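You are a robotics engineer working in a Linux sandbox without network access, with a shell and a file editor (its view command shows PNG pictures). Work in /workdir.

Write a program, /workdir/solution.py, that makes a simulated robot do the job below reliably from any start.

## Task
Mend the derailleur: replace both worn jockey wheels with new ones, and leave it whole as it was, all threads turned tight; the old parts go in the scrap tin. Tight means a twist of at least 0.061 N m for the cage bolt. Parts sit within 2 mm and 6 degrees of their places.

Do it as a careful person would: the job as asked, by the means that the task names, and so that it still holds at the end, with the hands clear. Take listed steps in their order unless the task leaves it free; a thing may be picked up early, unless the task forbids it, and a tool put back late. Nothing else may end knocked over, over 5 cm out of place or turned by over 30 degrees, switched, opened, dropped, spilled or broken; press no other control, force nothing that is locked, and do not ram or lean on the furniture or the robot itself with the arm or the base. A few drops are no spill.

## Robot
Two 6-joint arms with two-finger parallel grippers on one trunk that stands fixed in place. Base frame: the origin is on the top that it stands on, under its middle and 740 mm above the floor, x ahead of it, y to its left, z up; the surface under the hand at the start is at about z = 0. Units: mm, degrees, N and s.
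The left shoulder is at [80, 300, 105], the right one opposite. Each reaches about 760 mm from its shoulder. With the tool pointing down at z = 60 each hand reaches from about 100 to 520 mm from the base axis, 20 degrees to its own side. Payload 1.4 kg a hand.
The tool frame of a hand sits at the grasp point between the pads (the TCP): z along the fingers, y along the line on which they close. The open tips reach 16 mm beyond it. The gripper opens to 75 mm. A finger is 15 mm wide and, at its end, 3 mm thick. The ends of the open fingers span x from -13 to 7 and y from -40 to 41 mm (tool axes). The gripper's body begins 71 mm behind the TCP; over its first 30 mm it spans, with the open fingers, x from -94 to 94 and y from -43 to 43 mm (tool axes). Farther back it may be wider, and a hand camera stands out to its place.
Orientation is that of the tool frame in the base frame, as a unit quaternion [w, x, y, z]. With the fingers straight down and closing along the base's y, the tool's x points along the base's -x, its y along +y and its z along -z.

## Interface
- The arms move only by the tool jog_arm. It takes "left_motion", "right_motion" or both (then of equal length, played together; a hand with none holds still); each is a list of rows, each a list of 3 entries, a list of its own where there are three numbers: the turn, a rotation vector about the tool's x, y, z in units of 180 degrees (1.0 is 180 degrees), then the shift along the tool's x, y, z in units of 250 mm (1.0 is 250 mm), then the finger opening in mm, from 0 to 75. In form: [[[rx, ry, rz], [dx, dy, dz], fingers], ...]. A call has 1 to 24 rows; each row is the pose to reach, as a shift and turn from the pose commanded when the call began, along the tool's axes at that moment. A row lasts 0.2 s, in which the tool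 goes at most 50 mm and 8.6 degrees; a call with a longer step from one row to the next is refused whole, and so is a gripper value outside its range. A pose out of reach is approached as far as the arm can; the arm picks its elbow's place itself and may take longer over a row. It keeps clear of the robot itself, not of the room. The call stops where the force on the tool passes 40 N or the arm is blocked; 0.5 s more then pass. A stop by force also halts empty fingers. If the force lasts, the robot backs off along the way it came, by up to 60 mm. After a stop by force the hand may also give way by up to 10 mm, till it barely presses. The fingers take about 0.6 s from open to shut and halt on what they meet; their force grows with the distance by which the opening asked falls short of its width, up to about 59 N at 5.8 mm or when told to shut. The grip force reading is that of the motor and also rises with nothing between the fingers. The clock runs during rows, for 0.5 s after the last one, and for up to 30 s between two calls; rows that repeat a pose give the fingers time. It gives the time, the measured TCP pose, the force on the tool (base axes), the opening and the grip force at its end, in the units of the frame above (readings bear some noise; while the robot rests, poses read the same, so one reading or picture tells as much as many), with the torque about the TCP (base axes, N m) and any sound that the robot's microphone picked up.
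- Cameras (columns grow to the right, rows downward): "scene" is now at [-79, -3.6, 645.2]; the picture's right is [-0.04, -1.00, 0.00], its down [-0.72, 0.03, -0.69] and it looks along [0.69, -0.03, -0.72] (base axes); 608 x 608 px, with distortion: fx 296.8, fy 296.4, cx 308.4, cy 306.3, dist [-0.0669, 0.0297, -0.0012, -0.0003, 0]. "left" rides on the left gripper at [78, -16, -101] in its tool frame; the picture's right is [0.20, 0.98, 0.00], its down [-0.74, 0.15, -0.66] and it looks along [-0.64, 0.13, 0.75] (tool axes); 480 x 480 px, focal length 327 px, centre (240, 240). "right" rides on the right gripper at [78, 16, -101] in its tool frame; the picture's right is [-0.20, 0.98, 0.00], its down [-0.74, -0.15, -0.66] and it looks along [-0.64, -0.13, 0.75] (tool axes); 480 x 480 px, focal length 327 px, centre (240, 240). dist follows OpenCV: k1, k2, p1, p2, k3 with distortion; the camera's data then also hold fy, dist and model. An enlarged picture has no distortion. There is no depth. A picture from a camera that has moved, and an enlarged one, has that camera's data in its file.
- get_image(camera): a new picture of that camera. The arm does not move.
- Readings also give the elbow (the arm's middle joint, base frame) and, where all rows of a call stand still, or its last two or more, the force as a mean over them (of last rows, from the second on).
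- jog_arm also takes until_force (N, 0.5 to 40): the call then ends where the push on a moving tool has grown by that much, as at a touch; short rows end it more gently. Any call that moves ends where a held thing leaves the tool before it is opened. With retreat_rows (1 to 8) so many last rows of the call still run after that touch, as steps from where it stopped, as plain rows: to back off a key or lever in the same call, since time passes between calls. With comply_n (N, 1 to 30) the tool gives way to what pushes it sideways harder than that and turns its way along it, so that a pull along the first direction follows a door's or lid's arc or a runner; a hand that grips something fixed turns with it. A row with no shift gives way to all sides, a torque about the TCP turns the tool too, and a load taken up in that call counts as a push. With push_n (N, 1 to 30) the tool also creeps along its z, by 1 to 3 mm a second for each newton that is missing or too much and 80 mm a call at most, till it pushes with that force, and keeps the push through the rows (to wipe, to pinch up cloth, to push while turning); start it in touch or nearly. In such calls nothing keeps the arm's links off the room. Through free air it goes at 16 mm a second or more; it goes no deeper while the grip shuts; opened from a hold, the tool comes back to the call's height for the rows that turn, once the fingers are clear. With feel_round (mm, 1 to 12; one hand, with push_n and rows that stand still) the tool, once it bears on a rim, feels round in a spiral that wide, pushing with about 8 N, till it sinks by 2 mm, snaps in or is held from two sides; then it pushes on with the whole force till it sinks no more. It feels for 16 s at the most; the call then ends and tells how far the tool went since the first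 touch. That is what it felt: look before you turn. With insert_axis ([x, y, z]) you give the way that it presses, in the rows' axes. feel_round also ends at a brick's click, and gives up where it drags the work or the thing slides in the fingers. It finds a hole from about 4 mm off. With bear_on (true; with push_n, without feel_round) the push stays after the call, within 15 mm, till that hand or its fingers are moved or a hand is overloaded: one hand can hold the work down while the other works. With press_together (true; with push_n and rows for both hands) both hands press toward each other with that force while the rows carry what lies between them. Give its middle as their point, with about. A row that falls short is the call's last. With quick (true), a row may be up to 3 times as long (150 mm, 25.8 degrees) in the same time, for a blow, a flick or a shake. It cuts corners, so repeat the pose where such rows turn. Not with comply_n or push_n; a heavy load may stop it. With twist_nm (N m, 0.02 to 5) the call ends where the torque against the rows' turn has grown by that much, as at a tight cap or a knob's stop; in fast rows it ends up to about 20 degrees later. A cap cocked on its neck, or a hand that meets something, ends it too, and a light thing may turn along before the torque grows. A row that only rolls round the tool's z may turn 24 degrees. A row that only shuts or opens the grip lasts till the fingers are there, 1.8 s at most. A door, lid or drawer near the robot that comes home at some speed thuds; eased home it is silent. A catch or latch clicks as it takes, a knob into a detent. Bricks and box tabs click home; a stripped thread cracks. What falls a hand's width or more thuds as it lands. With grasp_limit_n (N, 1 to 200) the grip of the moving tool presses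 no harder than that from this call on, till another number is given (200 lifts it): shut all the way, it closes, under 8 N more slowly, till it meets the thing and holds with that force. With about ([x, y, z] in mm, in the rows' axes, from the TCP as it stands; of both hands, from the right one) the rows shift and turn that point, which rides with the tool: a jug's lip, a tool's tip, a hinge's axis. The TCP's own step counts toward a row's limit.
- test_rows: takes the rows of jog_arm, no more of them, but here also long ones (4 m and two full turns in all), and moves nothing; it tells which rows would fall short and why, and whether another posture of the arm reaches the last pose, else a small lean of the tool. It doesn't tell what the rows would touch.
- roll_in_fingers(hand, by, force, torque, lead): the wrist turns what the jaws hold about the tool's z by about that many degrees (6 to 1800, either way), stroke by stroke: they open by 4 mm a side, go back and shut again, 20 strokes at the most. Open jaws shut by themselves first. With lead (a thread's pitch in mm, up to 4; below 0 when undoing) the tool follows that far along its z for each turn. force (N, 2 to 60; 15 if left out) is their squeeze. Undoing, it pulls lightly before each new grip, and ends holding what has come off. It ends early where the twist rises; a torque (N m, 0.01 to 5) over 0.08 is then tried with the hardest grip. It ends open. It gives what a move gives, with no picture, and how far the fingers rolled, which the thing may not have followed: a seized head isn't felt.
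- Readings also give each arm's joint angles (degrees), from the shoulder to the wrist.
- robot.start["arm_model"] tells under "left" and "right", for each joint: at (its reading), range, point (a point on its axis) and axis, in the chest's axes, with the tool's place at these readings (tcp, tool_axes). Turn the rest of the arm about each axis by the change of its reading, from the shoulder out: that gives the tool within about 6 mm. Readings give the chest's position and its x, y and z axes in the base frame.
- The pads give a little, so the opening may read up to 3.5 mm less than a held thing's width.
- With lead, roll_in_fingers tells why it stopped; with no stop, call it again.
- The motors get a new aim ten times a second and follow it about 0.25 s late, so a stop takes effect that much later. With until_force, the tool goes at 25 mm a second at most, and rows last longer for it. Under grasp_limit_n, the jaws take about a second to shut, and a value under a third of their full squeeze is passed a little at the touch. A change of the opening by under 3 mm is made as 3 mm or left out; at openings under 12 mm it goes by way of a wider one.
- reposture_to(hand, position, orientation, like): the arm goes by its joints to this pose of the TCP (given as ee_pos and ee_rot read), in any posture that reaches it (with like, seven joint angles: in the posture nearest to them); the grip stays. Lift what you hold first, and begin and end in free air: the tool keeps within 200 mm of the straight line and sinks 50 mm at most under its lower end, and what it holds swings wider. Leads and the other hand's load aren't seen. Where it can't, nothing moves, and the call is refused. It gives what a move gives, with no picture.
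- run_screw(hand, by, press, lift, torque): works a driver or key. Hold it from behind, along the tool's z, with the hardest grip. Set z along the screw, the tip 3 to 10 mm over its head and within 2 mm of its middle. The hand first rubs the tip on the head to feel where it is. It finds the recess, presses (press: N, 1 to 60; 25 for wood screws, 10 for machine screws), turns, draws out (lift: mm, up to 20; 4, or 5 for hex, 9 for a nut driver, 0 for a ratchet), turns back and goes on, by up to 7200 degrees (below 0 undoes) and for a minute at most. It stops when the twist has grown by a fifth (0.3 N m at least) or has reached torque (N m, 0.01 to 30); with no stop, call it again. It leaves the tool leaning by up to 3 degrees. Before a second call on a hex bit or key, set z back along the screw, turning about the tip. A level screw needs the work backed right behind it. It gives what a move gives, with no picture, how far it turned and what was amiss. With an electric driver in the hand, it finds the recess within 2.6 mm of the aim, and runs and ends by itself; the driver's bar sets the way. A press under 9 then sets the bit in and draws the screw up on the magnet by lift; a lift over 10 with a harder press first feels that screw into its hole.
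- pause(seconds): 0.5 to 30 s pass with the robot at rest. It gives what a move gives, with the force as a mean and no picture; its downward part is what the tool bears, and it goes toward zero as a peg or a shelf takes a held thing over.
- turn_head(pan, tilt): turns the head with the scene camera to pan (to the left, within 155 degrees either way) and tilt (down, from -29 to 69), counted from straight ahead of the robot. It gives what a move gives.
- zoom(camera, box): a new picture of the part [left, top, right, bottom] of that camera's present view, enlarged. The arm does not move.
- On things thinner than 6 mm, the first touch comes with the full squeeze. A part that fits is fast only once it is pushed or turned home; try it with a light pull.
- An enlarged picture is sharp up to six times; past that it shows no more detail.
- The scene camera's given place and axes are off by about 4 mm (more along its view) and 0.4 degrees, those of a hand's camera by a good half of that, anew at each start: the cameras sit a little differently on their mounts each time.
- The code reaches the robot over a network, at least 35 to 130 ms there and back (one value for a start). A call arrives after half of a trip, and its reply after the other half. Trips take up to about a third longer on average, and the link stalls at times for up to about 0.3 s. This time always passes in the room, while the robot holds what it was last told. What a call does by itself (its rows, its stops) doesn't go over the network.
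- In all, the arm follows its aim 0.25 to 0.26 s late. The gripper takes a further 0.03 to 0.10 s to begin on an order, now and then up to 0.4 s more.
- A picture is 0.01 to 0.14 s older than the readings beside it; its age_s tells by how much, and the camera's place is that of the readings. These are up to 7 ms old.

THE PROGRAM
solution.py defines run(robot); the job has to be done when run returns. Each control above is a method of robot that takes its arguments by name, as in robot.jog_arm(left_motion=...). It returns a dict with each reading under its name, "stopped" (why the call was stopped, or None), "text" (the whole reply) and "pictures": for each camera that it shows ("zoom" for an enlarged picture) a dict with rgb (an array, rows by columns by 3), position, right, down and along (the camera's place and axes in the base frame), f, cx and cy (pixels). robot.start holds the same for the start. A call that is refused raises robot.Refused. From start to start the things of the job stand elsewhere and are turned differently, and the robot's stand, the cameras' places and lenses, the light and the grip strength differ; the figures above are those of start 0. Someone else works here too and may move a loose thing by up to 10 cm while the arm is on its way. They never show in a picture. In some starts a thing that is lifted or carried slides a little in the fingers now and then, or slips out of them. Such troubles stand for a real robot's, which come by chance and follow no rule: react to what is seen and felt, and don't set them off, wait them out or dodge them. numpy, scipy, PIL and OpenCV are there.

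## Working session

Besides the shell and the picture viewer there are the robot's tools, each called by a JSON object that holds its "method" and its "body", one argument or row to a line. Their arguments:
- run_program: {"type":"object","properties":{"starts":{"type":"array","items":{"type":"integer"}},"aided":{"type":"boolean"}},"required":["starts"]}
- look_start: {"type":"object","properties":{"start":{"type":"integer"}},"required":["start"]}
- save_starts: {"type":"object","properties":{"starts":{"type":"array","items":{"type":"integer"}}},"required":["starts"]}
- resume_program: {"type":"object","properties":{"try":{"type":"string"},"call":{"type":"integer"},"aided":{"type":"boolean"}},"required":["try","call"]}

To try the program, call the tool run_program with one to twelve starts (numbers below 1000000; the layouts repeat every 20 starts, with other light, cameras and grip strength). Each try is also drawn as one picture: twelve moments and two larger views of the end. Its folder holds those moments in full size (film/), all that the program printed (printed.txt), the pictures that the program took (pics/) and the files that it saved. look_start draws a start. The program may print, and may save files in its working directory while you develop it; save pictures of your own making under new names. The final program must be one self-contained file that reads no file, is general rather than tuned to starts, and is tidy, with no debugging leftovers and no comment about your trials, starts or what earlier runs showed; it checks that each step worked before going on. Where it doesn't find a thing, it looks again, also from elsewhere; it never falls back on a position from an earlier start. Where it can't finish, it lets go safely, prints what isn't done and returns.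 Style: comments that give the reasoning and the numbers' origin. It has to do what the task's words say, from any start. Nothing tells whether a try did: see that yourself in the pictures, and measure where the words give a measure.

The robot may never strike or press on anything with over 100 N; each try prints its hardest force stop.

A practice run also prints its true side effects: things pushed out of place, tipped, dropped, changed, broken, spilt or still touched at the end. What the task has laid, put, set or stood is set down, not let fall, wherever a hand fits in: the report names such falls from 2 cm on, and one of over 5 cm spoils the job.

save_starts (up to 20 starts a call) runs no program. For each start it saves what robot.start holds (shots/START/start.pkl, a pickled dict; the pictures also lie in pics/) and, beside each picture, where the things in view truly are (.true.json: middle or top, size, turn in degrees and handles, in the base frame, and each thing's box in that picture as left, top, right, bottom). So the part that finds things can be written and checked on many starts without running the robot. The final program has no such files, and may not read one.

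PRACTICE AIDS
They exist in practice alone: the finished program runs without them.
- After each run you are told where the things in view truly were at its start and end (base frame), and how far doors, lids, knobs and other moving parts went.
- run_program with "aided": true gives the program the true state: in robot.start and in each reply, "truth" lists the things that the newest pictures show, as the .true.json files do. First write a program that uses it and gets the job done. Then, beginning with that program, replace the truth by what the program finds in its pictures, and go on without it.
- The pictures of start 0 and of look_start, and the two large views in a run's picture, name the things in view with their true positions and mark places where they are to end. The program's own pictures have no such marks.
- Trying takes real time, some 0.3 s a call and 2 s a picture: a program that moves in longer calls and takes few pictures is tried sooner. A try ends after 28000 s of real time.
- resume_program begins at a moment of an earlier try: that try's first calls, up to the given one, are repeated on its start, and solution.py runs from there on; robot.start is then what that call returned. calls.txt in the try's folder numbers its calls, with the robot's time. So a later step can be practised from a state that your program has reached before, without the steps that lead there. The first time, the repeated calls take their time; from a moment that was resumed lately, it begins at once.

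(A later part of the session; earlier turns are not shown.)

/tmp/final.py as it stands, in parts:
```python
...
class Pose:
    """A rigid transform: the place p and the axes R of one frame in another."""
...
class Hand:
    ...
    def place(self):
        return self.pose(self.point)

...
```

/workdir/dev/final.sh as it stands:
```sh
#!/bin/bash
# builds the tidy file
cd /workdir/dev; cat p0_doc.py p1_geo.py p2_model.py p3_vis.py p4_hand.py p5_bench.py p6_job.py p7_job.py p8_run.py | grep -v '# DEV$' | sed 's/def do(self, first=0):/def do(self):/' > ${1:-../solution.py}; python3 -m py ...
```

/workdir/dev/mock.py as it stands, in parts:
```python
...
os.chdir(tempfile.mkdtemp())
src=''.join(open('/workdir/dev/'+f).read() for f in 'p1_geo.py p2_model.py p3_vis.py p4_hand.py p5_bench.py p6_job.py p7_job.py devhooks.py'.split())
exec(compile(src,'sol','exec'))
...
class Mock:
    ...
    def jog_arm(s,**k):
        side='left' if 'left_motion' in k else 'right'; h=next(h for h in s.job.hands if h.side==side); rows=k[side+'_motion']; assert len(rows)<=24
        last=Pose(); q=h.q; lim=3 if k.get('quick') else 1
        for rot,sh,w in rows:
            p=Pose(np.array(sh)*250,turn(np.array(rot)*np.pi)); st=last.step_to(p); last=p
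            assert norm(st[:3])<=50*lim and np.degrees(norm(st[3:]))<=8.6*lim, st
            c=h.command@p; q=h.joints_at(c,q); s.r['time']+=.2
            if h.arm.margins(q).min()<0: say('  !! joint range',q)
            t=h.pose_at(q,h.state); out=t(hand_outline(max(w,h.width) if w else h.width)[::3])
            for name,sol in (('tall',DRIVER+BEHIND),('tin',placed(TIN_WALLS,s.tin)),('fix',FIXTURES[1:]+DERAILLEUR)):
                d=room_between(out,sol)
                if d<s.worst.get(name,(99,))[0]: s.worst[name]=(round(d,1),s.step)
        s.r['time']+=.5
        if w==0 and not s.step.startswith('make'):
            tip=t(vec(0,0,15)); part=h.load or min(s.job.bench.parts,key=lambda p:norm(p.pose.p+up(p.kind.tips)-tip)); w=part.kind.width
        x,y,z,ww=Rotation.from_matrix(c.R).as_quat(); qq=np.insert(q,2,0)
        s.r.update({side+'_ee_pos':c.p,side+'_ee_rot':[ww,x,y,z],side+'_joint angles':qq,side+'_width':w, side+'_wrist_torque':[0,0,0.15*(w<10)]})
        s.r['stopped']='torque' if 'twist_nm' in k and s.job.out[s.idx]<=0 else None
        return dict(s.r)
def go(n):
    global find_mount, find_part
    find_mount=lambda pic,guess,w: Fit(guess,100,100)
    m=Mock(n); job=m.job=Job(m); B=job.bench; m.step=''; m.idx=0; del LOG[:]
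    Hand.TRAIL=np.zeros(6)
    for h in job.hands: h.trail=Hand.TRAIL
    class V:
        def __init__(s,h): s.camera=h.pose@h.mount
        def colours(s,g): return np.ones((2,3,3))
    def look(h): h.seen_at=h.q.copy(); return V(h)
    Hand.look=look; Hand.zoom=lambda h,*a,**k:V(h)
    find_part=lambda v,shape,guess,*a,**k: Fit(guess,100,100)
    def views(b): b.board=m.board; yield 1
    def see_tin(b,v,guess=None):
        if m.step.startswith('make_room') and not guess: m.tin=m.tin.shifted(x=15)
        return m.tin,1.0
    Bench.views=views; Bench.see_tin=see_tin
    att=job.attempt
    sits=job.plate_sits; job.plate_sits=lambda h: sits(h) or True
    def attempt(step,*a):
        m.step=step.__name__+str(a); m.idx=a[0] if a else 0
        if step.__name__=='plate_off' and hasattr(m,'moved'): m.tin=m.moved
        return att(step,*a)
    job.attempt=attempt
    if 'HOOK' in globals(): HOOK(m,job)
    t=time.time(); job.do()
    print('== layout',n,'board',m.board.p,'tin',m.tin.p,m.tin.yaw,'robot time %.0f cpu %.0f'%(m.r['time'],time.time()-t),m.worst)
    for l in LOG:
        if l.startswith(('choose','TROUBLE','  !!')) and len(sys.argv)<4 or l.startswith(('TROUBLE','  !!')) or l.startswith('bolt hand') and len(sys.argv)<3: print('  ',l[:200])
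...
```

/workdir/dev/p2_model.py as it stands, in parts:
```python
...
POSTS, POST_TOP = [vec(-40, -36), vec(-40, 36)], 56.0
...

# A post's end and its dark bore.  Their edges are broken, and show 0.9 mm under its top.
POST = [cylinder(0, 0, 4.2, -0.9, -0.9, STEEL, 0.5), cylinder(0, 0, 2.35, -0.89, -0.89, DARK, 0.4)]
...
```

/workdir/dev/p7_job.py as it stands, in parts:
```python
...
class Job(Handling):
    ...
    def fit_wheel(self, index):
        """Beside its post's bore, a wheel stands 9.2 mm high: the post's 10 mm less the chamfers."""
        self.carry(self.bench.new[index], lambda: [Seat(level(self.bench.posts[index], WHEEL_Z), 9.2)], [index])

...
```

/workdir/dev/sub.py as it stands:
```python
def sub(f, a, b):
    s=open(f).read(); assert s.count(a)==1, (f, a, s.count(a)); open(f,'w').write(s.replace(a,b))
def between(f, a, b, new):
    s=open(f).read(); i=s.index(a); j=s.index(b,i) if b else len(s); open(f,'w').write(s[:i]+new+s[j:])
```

```bash
cd /workdir/dev; python3 - <<'E'
from sub import *
sub('p2_model.py',"# A post's end and its dark bore.  Their edges are broken, and show 0.9 mm under its top.","# A post's end and its dark bore, whose edges show 0.9 mm under POST_TOP.")
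sub('p7_job.py',"Beside its post's bore, a wheel stands 9.2 mm high: the post's 10 mm less the chamfers.","A wheel whose bore misses the post stands on its end, 9.2 mm over its place.")
sub('mock.py',"open('/workdir/dev/'+f)","open(os.environ.get('SRC','/workdir/dev/')+f)")
sub('mock.py',"        last=Pose(); q=h.q;","        s.sum=getattr(s,'sum',0)+sum(np.abs(np.r_[r[0],r[1],r[2]]).sum() for r in rows)\n        last=Pose(); q=h.q;")
sub('mock.py',"time.time()-t),m.worst)","time.time()-t),m.worst,'%.4f'%m.sum)")
E
export OMP_NUM_THREADS=1 OPENBLAS_NUM_THREADS=1; (SRC=/workdir/dev/bak7/ python3 mock.py 14 6 12 > /tmp/a.txt 2>&1 &); python3 mock.py 14 6 12 > /tmp/b.txt 2>&1; sleep 10; grep "==" /tmp/a.txt /tmp/b.txt; grep -v "==" /tmp/b.txt; ./final.sh /tmp/final.py; sed -n '1040,1500p' /tmp/final.py
```

```text
/tmp/a.txt:== layout 14 board [285. -55.   0.] tin [ -10. -134.    9.] -5.0 robot time 979 cpu 65 {'tall': (-4.4, 'prepare()'), 'tin': (-1.2, 'make_room()'), 'fix': (0.5, 'unscrew(1,)')} 72771.2434
/tmp/a.txt:== layout 6 board [335.  45.   0.] tin [  45. -215.    9.] -0.0 robot time 1005 cpu 49 {'tall': (11.1, 'fit_wheel(0,)'), 'tin': (8.1, 'scrap(1,)'), 'fix': (0.5, 'unscrew(0,)')} 77339.5966
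/tmp/a.txt:== layout 12 board [ 335. -105.    0.] tin [  45. -215.    9.] -0.0 robot time 956 cpu 72 {'tall': (10.9, 'fit_wheel(0,)'), 'tin': (7.4, 'scrap(1,)'), 'fix': (0.5, 'unscrew(0,)')} 69354.5544
/tmp/b.txt:== layout 14 board [285. -55.   0.] tin [ -10. -134.    9.] -5.0 robot time 979 cpu 64 {'tall': (-4.4, 'prepare()'), 'tin': (-1.2, 'make_room()'), 'fix': (0.5, 'unscrew(1,)')} 72771.2434
/tmp/b.txt:== layout 6 board [335.  45.   0.] tin [  45. -215.    9.] -0.0 robot time 1005 cpu 48 {'tall': (11.1, 'fit_wheel(0,)'), 'tin': (8.1, 'scrap(1,)'), 'fix': (0.5, 'unscrew(0,)')} 77339.5966
/tmp/b.txt:== layout 12 board [ 335. -105.    0.] tin [  45. -215.    9.] -0.0 robot time 956 cpu 72 {'tall': (10.9, 'fit_wheel(0,)'), 'tin': (7.4, 'scrap(1,)'), 'fix': (0.5, 'unscrew(0,)')} 69354.5544
The left cage bolt stands up to 0.150 N m.
The right cage bolt stands up to 0.150 N m.
Both jockey wheels are replaced and both bolts are tight.
The left cage bolt stands up to 0.150 N m.
The right cage bolt stands up to 0.150 N m.
Both jockey wheels are replaced and both bolts are tight.
The left cage bolt stands up to 0.150 N m.
The right cage bolt stands up to 0.150 N m.
Both jockey wheels are replaced and both bolts are tight.
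        """The plainest way over the board that keeps 20 mm from the tall things, or else the least crowded.
        The lane at x = -70 runs along the board's near side, clear of the driver."""
        (x0, y0, z0), (x1, y1, z1), outline = self.pose.p, goal.p, hand_outline(opening)
        ways = [[], [(x0, y1)], [(x1, y0)], [(-70, y0), (-70, y1)]]
        ways += [[(x0, y0 + aside), (-70, y0 + aside), (-70, y1)] for aside in (-30, 30)]
        ways += [[(-70, y0), (-70, y1 + aside), (x1, y1 + aside)] for aside in (-30, 30)]
        best = (np.inf, None)
        for way in ways:
            for turning in ((0, 1), (0, 0.4), (0.6, 1)):
                poses = self.route([(*corner, max(z0, z1)) for corner in way], goal, turning)
                rooms = np.array([room_between(pose(outline), self.bench.tall()) for pose in poses])
                crowding = (np.maximum(0, 20 - rooms) ** 2).sum()
                if crowding == 0:
                    return poses
                best = min(best, (crowding + len(poses), poses), key=lambda pair: pair[0])
        return best[1]

    def travel(self, goal, opening=None):
        """Up over all that lies on the board, across and round the driver, and down to a goal."""
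        here = self.pose
        height = CLEAR_Z + max(TIP_Z, self.point[2] + (4 if self.load and self.load.kind is not BOLT else 0))
        if norm(here.p[:2] - goal.p[:2]) < 8 and abs(wrap(here.yaw - goal.yaw)) < 10:
            stopped = self.move(goal, 60, opening)
        else:
            stopped = here.p[2] < height - 3 and self.move(here.shifted(z=height - here.p[2]), 80)
            above = goal.shifted(z=max(0.0, height - goal.p[2]))
            stopped = stopped or self.glide(self.way_to(above, max(self.width, opening or 0)), opening)
            if not stopped and above.p[2] > goal.p[2]:
                stopped = self.move(goal, 70)
        if stopped or norm(self.place - goal(self.point)) > 12:
            raise Trouble("the %s hand was held up on its way (%s)" % (self.side, stopped or "it fell short"))


# ----------------------------------------------------------------------------------------------
# What stands where.
# ----------------------------------------------------------------------------------------------
def level(place, z, yaw=0.0):
    return Pose((place[0], place[1], z), about_z(yaw))


# Heights of the parts' origins when they are home.
WHEEL_Z, PLATE_Z, BOLT_Z = 50.0, 58.0, 50.0


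class Bench:
    """The board's pose in the base frame, and all that is on it in the board frame."""

    def __init__(self, robot):
        self.robot, self.board, self.tin = robot, None, None
        self.posts = [post.copy() for post in POSTS]
        ends = ("right", "left")  # the parts begin where the board has places for them, and are looked for there first
        self.bolts = [Part(end + " cage bolt", BOLT, level(post, BOLT_Z)) for end, post in zip(ends, POSTS)]
        self.worn = [Part(end + " worn wheel", WORN, level(post, WHEEL_Z)) for end, post in zip(ends, POSTS)]
        self.new = [Part(end + " new wheel", NEW, level(peg, PEG_TOP + 4)) for end, peg in zip(ends, PEGS)]
        self.plate = Part("cage plate", PLATE, level(np.mean(POSTS, 0), PLATE_Z))
        self.parts = [*self.bolts, *self.worn, *self.new, self.plate]
        self.hands = [Hand(robot, side, self) for side in ("right", "left")]

    def hulls(self, but=()):
        """Stand-ins for the loose parts, wherever they lie or are held."""
        held = {hand.load: hand.pose @ hand.grip for hand in self.hands if hand.load}
        return [solid for part in self.parts if part not in but
                for solid in placed(part.kind.hull, held.get(part, part.pose))]

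    def landmarks(self):
        """The solids that a camera finds itself by, and those that may hide them."""
        return FIXTURES + DERAILLEUR, DRIVER + self.hulls() + (placed(TIN_HULL, self.tin) if self.tin else [])

    def tall(self):
        return DRIVER + BEHIND

    def obstacles(self, but=()):
        return FIXTURES[1:] + DERAILLEUR + DRIVER + BEHIND + placed(TIN_WALLS, self.tin) + self.hulls(but)

    def in_tin(self, part):
        place = self.tin.inverse()(part.pose.p)
        return bool((np.abs(place[:2]) < TIN_HALF).all() and place[2] < TIN_HEIGHT)

    def resting(self, part):
        """A wheel's or the plate's pose if it went straight down; the origin of each is 4 mm over its underside."""
        solids = FIXTURES + DERAILLEUR + placed(TIN_WALLS + [TIN_BOTTOM], self.tin) + self.hulls(but=[part])
        down, points = np.array([[0, 0, -1.0]]), [part.pose.p, *part.pose(part.kind.outline)]
        depth = min(first_hit(solids, vec(x, y, 100), down, ANY)[0][0] for x, y, _ in points)
        return level(part.pose.p, max(100 - depth, 0) + 4, part.pose.yaw)

    def scene_view(self):
        """The head's view of the board, with the camera in the board frame; None if it is not seen."""
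        whole = self.robot.zoom(camera="scene", box=[0, 0, 608, 608])["pictures"]["zoom"]
        view = View(whole, camera_of(whole))
        fit = find_board(view)
        if fit.agreeing < 200 or fit.share < 0.5:  # the whole board has some 700 edge points
            return None
        # The board lies flat; the fit's height and tilt are the camera's errors.
        board = level(view.on_level(view.project(fit.pose.p), 0.0)[0], 0.0, fit.pose.yaw)
        # Within twice this camera's error, what the hands have learnt of the board's pose still holds.
        if self.board is None or norm(board.p - self.board.p) > 8 or abs(wrap(board.yaw - self.board.yaw)) > 2:
            self.board = board
            for hand in self.hands:
                hand.forget_board()
        view.camera = fit.pose.inverse() @ view.camera
        return view

    def views(self):
        """The head's views of the board, while more are wanted: as it stands, then turned this way and that."""
        for head in (None, (0, 50), (30, 50), (-30, 50), (0, 35), (0, 65)):
            if head:
                self.robot.turn_head(pan=head[0], tilt=head[1])
            view = self.scene_view()
            if view:
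                yield view

    def see_tin(self, view, guess=None):
        """Where the tin seems to be, and the share of it that bears that out."""
        pose, share = find_tin(view, FIXTURES[1:] + DERAILLEUR + DRIVER + BEHIND + self.hulls(), guess)
        return pose, share


# ----------------------------------------------------------------------------------------------
# Handling parts.
# ----------------------------------------------------------------------------------------------
def up(z):
    return vec(0, 0, z)


OVER_TIN = MAT_Z + TIN_HEIGHT + 12  # a hand comes no lower before it has looked where the tin is
SQUEEZE, FULL_GRIP = 40, 200        # N; shut at full speed, the jaws knock against a part that stands off their middle
TOO_DEAR = 5.0                      # of the costs that approach gives: about degrees of lean


@dataclass
class Seat:
    """Where a part is to go; rise is how much higher it stands when it lands beside its hole or pin."""
    pose: Pose
    rise: float = 0.0


class Handling:
    """Takes parts from place to place, with whichever hand suits."""

    def __init__(self, robot):
        self.robot, self.bench, self.working = robot, Bench(robot), None
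        self.hands = self.bench.hands

    # -- getting about --------------------------------------------------------------------------
    def park(self, hand):
        """Beside the board's end, out of the other arm's way and of the head's view."""
        place = vec(170, 450 if hand.side == "left" else -450, 130)
        hand.travel(self.bench.board.inverse() @ Pose(place, pointing_down(hand.arm.bearing(place))))

    def withdraw(self):
        if self.working:
            self.park(self.working)
        self.working = None

    def use(self, hand):
        """Only one hand is over the board at a time; it first learns how its readings err there."""
        if self.working is not hand:
            self.withdraw()
        self.working = hand
        if hand.seen_at is None:
            seen, side = 0, 1 if hand.side == "left" else -1  # two looks with different rolls, from where most shows
            for x, y, roll in ((-70, 70, 0), (-50, 40, 50), (-90, 110, -30), (-40, 120, 0), (-90, 0, 30)):
                place = vec(x, side * y, 100)
                hand.travel(hand.at(place, hand.bearing(place) - side * roll))
                seen += hand.look() is not None
                if seen == 2:
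                    return
            raise Trouble("the %s hand's camera does not find the board" % hand.side)

    def look(self, hand):
        """A look that must succeed: where it fails, the hand rises a little and looks again."""
        for _ in range(3):
            view = hand.look()
            if view:
                return view
            hand.move(hand.pose.shifted(z=12), 60)
        self.find_tin()  # with it the board, which may have been moved
        raise Trouble("the %s hand lost sight of the board" % hand.side)

    def find_tin(self):
        self.withdraw()
        for view in self.bench.views():
            tin, share = self.bench.see_tin(view)
            if share > 0.6:  # two wheels in it hide a third of it
                self.bench.tin = tin
                return
        raise Trouble("the scrap tin is not to be seen")

    def hover(self, hand, place, yaw, opening=None):
        """Brings the steered point to a place, or as near above it as is safe from a tin that was moved."""
        above, known = vec(*place[:2], max(place[2], OVER_TIN)), self.bench.tin
        hand.travel(hand.at(above, yaw), opening)
        view = self.look(hand)
        if place[2] < OVER_TIN:
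            tin, share = self.bench.see_tin(view, known)
            if norm(tin.p - known.p) > 10:  # the hand's camera sees little of it; the head has the last word
                self.find_tin()
                if norm(self.bench.tin.p - known.p) > 8:
                    raise Trouble("the scrap tin has been moved")
                self.use(hand)
                hand.travel(hand.at(above, yaw), opening)
                self.look(hand)
            elif share > 0.35:
                self.bench.tin = tin

    # -- choosing a hand and its heading --------------------------------------------------------
    def approach(self, hand, part, pose, lift=6.0, sides=(-90, 90)):
        """The cost of having a hand on a part at a pose, and the best heading for it.  A round part is
        taken any way; the plate is taken across its bar, with the hand turned to one of two sides."""
        kind, bearing, obstacles = part.kind, hand.bearing(pose.p), self.bench.obstacles(but=[part])
        if kind is PLATE:
            yaws = [pose.yaw + side for side in sides if abs(wrap(pose.yaw + side - bearing)) < 112]
        else:
            yaws = bearing + np.arange(-100, 101, 5)
        # The fingers are taken both open and shut, and 2 mm lower than they are meant to be.
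        best, outline = (np.inf, 0.0), np.vstack([hand_outline(kind.opening), hand_outline(kind.width)]) + up(2)
        for yaw in yaws:
            tool = tips_at(pose.p, pose.p[2] + kind.tips, yaw)
            room, headroom = (room_between(tool(outline), solids) for solids in (obstacles, self.bench.tall()))
            # Worst is a touch, then less than 5 mm beside the fingers or 30 mm beside the driver; roll breaks ties.
            cost = (hand.strain(tool.shifted(z=lift)) + 0.2 * max(0, 5 - room) + 2 * max(0, -room)
                    + 0.03 * max(0, 30 - headroom) + abs(wrap(yaw - bearing)) / 150)
            best = min(best, (cost, wrap(yaw)))
        return best

    def choose(self, part, seats):
        """The cheapest way of taking a part to one of some seats: cost, hand, seat and two headings."""
        if not seats:
            raise Trouble("there is no room for the %s" % part.name)
        ways = []
        for hand in [hand for hand in self.hands if hand.load is part] or self.hands:
            sides = (-90, 90) if part.kind is PLATE else (0,)  # one side for both ends: it is not turned round
            if hand.load:
                sides = [wrap(hand.pose.yaw - (hand.pose @ hand.grip).yaw)]
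            for side in sides:
                cost, yaw = (0.0, None) if hand.load else self.approach(hand, part, part.pose, sides=[side])
                for seat in seats:
                    cost_there, yaw_there = self.approach(hand, part, seat.pose, seat.rise + 2, [side])
                    ways.append((cost + cost_there, hand, seat, yaw, yaw_there))
        way = min(ways, key=lambda way: way[0] + 0.4 * (way[1] is not self.working))  # changing hands takes time
        return way

    def spots(self, part, taker=None):
        """A few bare places on the mat to lay a wheel or the plate, between the arms and in a taker's reach."""
        obstacles, outline = self.bench.obstacles(but=[part]), part.kind.outline + up(8)
        poses = [level((x, y), MAT_Z + 4, yaw) for x in range(-105, 60, 15) for y in range(-225, 230, 15)
                 for yaw in ((0, 90) if part.kind is PLATE else (0,))]
        poses.sort(key=lambda pose: norm(self.bench.board(pose.p)[:2] - (240, 0)))  # both arms reach there with ease
        bare = (pose for pose in poses if (np.abs(pose(outline)[:, :2]) < MAT_HALF).all()
                and room_between(pose(outline), obstacles) > 10)
        return [Seat(pose) for pose in itertools.islice(
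            (pose for pose in bare if taker is None or self.approach(taker, part, pose)[0] < TOO_DEAR / 2), 6)]

    # -- seeing parts ---------------------------------------------------------------------------
    def see(self, hand, part, wide):
        """Finds a lying part again, within wide mm of where it was and at the same height."""
        kind, bolts = part.kind, [solid for bolt in self.bench.bolts for solid in placed(BOLT.hull, bolt.pose)]
        view = hand.zoom(part.pose.p, kind.radius + 8)
        spread = spread_of((wide / 2, wide / 2, 0.3), (0.7, 0.7, 4))
        fit = find_part(view, kind.shape, part.pose, spread, bolts, kind.turns, wide)
        if fit.share < 0.35:  # a part's own edges bear out most of its points; chance bears out a tenth
            raise Lost(part, "is not where it was")
        part.pose = fit.pose

    def see_load(self, hand):
        """Finds how the load sits in the fingers now: it can slide and swing between the pads."""
        kind = hand.load.kind
        view = hand.zoom(hand.place + up(kind.top / 2), kind.radius + 8)
        tool, best = hand.pose, Fit(None)
        axes = block_diag(tool.R, tool.R)
        for wide in (None, 2.5, kind.radius / 3):  # ever wider searches, till most of its edges are found
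            if best.share < 0.75:
                fit = find_part(view, kind.shape, tool @ hand.grip, axes @ kind.slide @ axes.T, wide=wide)
                best = max(best, fit, key=lambda fit: fit.agreeing)
        if best.share > 0.4:
            hand.grip = tool.inverse() @ best.pose

    def see_post(self, hand, index):
        guess = level(self.bench.posts[index], POST_TOP)
        view = hand.zoom(guess.p, 14)
        fit = find_part(view, POST, guess, spread_of((1.5, 1.5, 0.01), 0.01), wide=3)
        if fit.share < 0.5:
            raise Trouble("a post of the cage is not bare")
        self.bench.posts[index] = fit.pose.p[:2]

    def seek(self, part):
        """Looks for a lost wheel or plate: from the hand under its last place, else with the head all over the mat."""
        hand, part.pose = self.working, self.bench.resting(part)
        with suppress(Trouble):
            self.hover(hand, part.pose.p + up(25), hand.bearing(part.pose.p), 75)
            return self.see(hand, part, 15)
        self.withdraw()
        half = (8, 44) if part.kind is PLATE else (17, 17)  # the largest rectangle within it
        for view in self.bench.views():
            pose, share = find_on_mat(view, half, self.bench.obstacles(but=[part]) + placed(TIN_HULL, self.bench.tin))
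            if share > 0.4:
                part.pose = pose.shifted(z=MAT_Z + 4)
                return

    # -- taking and putting ---------------------------------------------------------------------
    def grasp(self, hand, part, yaw):
        """Shuts a hand on a part, and notes how it sits in the fingers while it still lies at a known height."""
        kind = part.kind
        clear = kind.top - kind.tips + 2

        def spot(rise):
            return part.pose.p + up(max(kind.tips, MAT_Z - part.pose.p[2]) + rise)

        def over(rise):
            return hand.at(spot(rise), yaw + wrap(part.pose.yaw + 90 - yaw, 180) if kind is PLATE else yaw)

        self.hover(hand, spot(clear + 6), yaw, kind.opening)
        if self.shows_well(part):
            self.see(hand, part, 9)
        hand.move(over(clear), 40)
        hand.settle(over(clear), 1.2, (-2, 2))
        hand.move(over(0), 25)
        hand.look()
        hand.settle(over(0), 1.0, (-0.8, 0.8), 1.5)
        if hand.place[2] > spot(1.6)[2]:  # twice what settling leaves: a finger stands on something
            raise Trouble("the fingers do not get down beside the %s" % part.name)
        hand.fingers(0, grasp_limit_n=SQUEEZE)
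        if abs(hand.width - kind.width) > 2.5:
            hand.fingers(kind.opening)
            raise Lost(part, "is not between the fingers")
        hand.look()
        if kind in (NEW, PLATE):
            self.see(hand, part, 3)
        hand.load, hand.grip = part, hand.pose.inverse() @ part.pose
        if kind is BOLT:
            hand.grip.p[1] = 0.0  # the pads have centred it

    def put_back(self, hand, pose):
        """Lowers a load that has not come free to where it was taken, and lets go."""
        part = hand.load
        hand.move(pose, 15)
        hand.load = None
        hand.fingers(part.kind.opening)
        return Trouble("the %s does not come free" % part.name)

    def take(self, hand, part, yaw):
        self.grasp(hand, part, yaw)
        start = hand.pose
        # 13 mm lift it off the longest pin, the 10 mm of a post; an arm that gets half as far is held down.
        if hand.move(start.shifted(z=13), 20) or hand.pose.p[2] < start.p[2] + 7:
            raise self.put_back(hand, start)

    def shows_well(self, part):
        """Bolts stand in known holes, and a worn wheel on the cage is black on black."""
        return part.kind is not BOLT and not (part.kind is WORN and part.pose.p[2] > WHEEL_Z - 2)

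    def heading(self, hand, seat, yaw):
        """The heading near yaw at which the load lies as its seat does."""
        if hand.load.kind is not PLATE:
            return yaw
        return yaw + wrap(seat.pose.yaw - (hand.at(seat.pose.p, yaw) @ hand.grip).yaw, 180)

    def insert(self, hand, seat, yaw):
        """Lowers the load onto its pin or into its hole.

        Sight and arm are good to some 0.6 mm, more than the play that there is, and the wrist is too soft to
        rub the load along the rim.  So it is set down lightly, and lifted to a spot nearby till it sinks.
        """
        kind, rim = hand.load.kind, seat.pose.p + up(seat.rise)
        give = 0.4  # mm by which the soft arm reads too low when it bears on something
        enough = 1.2 + 0.22 * seat.rise  # a load that tips over the rim, or sits on a chamfer, sinks less

        def over(aim, rise=0.0):
            return hand.at(rim + np.r_[aim, rise], self.heading(hand, seat, yaw) + skew)

        def land(aim):
            """Sets the load down at a spot; how far under the rim it gets."""
            hand.settle(over(aim), 0.5, (1, 4), 0.4 if kind is PLATE else 3, 3)
            hand.dip(rim[2] - enough - 2.4)
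            return rim[2] - hand.place[2]

        # Rings of spots, each after a new look.  Half a degree of skew takes up all the play of the plate's two holes.
        for radius, count, skew in ((0, 3, 0), (0.7, 5, 0), (0, 3, 0.6), (0, 3, -0.6), (1.3, 8, 0),
                                    (0.7, 5, 0.6), (0.7, 5, -0.6), (2.0, 12, 0)):
            hand.move(over((0, 0), kind.hover), 40)
            hand.look()
            self.see_load(hand)
            if seat.rise < 5:
                # One camera leaves the load's place along its line of sight open by a mm or two, which is too
                # much for so shallow a seat.  A landing well beside the hole settles it; along the cage,
                # so that the plate does not tip over.
                hand.move(over((0, 3.5), 2.5), 25)
                hand.look()
                sight = hand.grip.p - hand.mount.p
                hand.grip.p -= (land((0, 3.5)) - give) * sight / sight[2]
                hand.dip(rim[2] + 2.5, rest=True)
            hand.move(over((0, 0), 2.5), 25)
            hand.settle(over((0, 0)), 1.0, (1, 4), 0.6)
            hand.look()
            for aim in ring(0, 0, radius, count):
                if land(aim) > enough:
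                    hand.follow(hand.line(over(hand.place[:2] - rim[:2], -seat.rise - 1.5), 12))
                    hand.look()
                    if hand.place[2] < seat.pose.p[2] + 3:
                        return
                    break
                hand.dip(rim[2] + 2.5, rest=True)
        raise Trouble("the %s does not go into its place" % hand.load.name)

    def put(self, hand, seat, yaw):
        part = hand.load
        self.hover(hand, seat.pose.p + up(seat.rise + part.kind.hover), self.heading(hand, seat, yaw))
        if seat.rise:
            self.insert(hand, seat, yaw)
        else:
            self.see_load(hand)
            near = hand.at(seat.pose.p + up(5), self.heading(hand, seat, yaw))
            hand.move(near, 50)
            hand.settle(near, 1.5, (-2, 2))
            hand.move(near.shifted(z=-6.5), 20)  # 1.5 mm too far, so that it surely lies before it is let go

    def release(self, hand, seat):
        """Lets go, rises, and looks whether the part has stayed."""
        part, pose = hand.load, hand.pose @ hand.grip
        hand.load, part.pose = None, level(pose.p, seat.pose.p[2], pose.yaw)
        hand.fingers(part.kind.width + 11)
        hand.move(hand.pose.shifted(z=part.kind.top - part.kind.tips + 10), 40)
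        view = self.look(hand)
        if part.kind is BOLT:  # standing in the holder, its head is a grey spot on the wood
            part.pose = seat.pose
            tint = view.colours(part.pose.p + level_grid((-2, 2.1), (-2, 2.1), BOLT.top, 0.5))[0]
            stays = np.mean(tint > (GREY_TINT + WOOD_TINT) / 2) < 0.5
        else:
            self.see(hand, part, 4)
            stays = norm(part.pose.p - seat.pose.p) < (3 if seat.rise else 10)
        if not stays:
            raise Lost(part, "did not stay in its place")

    def carry(self, part, seats, posts=()):
        """Takes a part to the best of some seats, which a function gives; posts are looked at first."""
        if posts:
            self.lay_aside()  # a load would hide them
        cost, hand, seat, _, yaw_there = self.choose(part, seats())
        if cost > TOO_DEAR:
            ends = [(self.approach(hand, part, seat.pose)[0], hand) for hand in self.hands for seat in seats()]
            least, taker = min(ends, key=lambda end: end[0])
            if cost > least + 0.8 * TOO_DEAR:  # no one grip can do it all: the mat is the go-between
                self.move_part(part, self.spots(part, taker))
                _, hand, seat, _, yaw_there = self.choose(part, seats())
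        if posts:
            self.use(hand)
            self.hover(hand, vec(*seat.pose.p[:2], POST_TOP + 14), yaw_there, NEW.opening)
            for index in posts:
                if norm(part.pose.p[:2] - self.bench.posts[index]) > 30:  # or the part itself hides it
                    self.see_post(hand, index)
        self.move_part(part, seats())

    def move_part(self, part, seats):
        cost, hand, seat, yaw, yaw_there = self.choose(part, seats)
        if cost > 3 * TOO_DEAR:
            raise Trouble("no hand can take the %s to its place" % part.name)
        self.use(hand)
        if hand.load is None:
            self.take(hand, part, yaw)
        self.put(hand, seat, yaw_there)
        self.release(hand, seat)
```

```bash
cd /workdir/dev; ls; cat final.sh; wc -l p*.py
```

```text
ba.pkl
ba.py
ba2.py
ba2_slab.pkl
ba2_vague.pkl
ba3.py
ba4.py
bak1
bak2
bak3
bak4
bak5
bak6
bak7
bp.py
build.sh
devhooks.py
e1.py
e10.py
e10a.py
e11.py
e12.py
e12a.py
e13.py
e14.py
e15.py
e16.py
e17.py
e18.py
e19.py
e2.py
e20.py
e21.py
e22.py
e3.py
e4.py
e5.py
e5b.py
e6.py
e7.py
e8.py
e9.py
final.sh
fing.pkl
fing.py
full.py
homes.py
hops.py
kin.py
lg.sh
lib0.py
lib1.py
lib2.py
lib3.py
mock.py
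mock2.py
mont.py
p0_doc.py
p1_geo.py
p2_model.py
p3_vis.py
p4_hand.py
p4_old.txt
p5_bench.py
p6_job.py
p6_old.txt
p7_job.py
p8_run.py
scenes.pkl
sends.py
sub.py
sum.sh
t0.py
t1.pkl
t1.py
t10.py
t11.py
t12.py
t13.py
t14.py
t15.py
t16.py
t17.py
t18.py
t19.py
t2.py
t20.py
t21.py
t22.py
t23.py
t24.py
t25.py
t26.py
t27.py
t28.py
t29.py
t3.py
t30.py
t31.py
t32.py
t33.py
t34.py
t35.py
t36.py
t36_old.npy
t36_slab.npy
t36_vague.npy
t36_vague2.npy
t37.py
t38.py
t4.py
t40.py
t41.py
t42.py
t43.py
t44.py
t45.py
t46.py
t47.py
t5.py
t6.py
t7.py
t8.py
t9.py
vis0.py
#!/bin/bash
# builds the tidy file
cd /workdir/dev; cat p0_doc.py p1_geo.py p2_model.py p3_vis.py p4_hand.py p5_bench.py p6_job.py p7_job.py p8_run.py | grep -v '# DEV$' | sed 's/def do(self, first=0):/def do(self):/' > ${1:-../solution.py}; python3 -m py_compile ${1:-../solution.py}
    12 p0_doc.py
   236 p1_geo.py
   144 p2_model.py
   303 p3_vis.py
   382 p4_hand.py
    86 p5_bench.py
   364 p6_job.py
   338 p7_job.py
     4 p8_run.py
  1869 total
```

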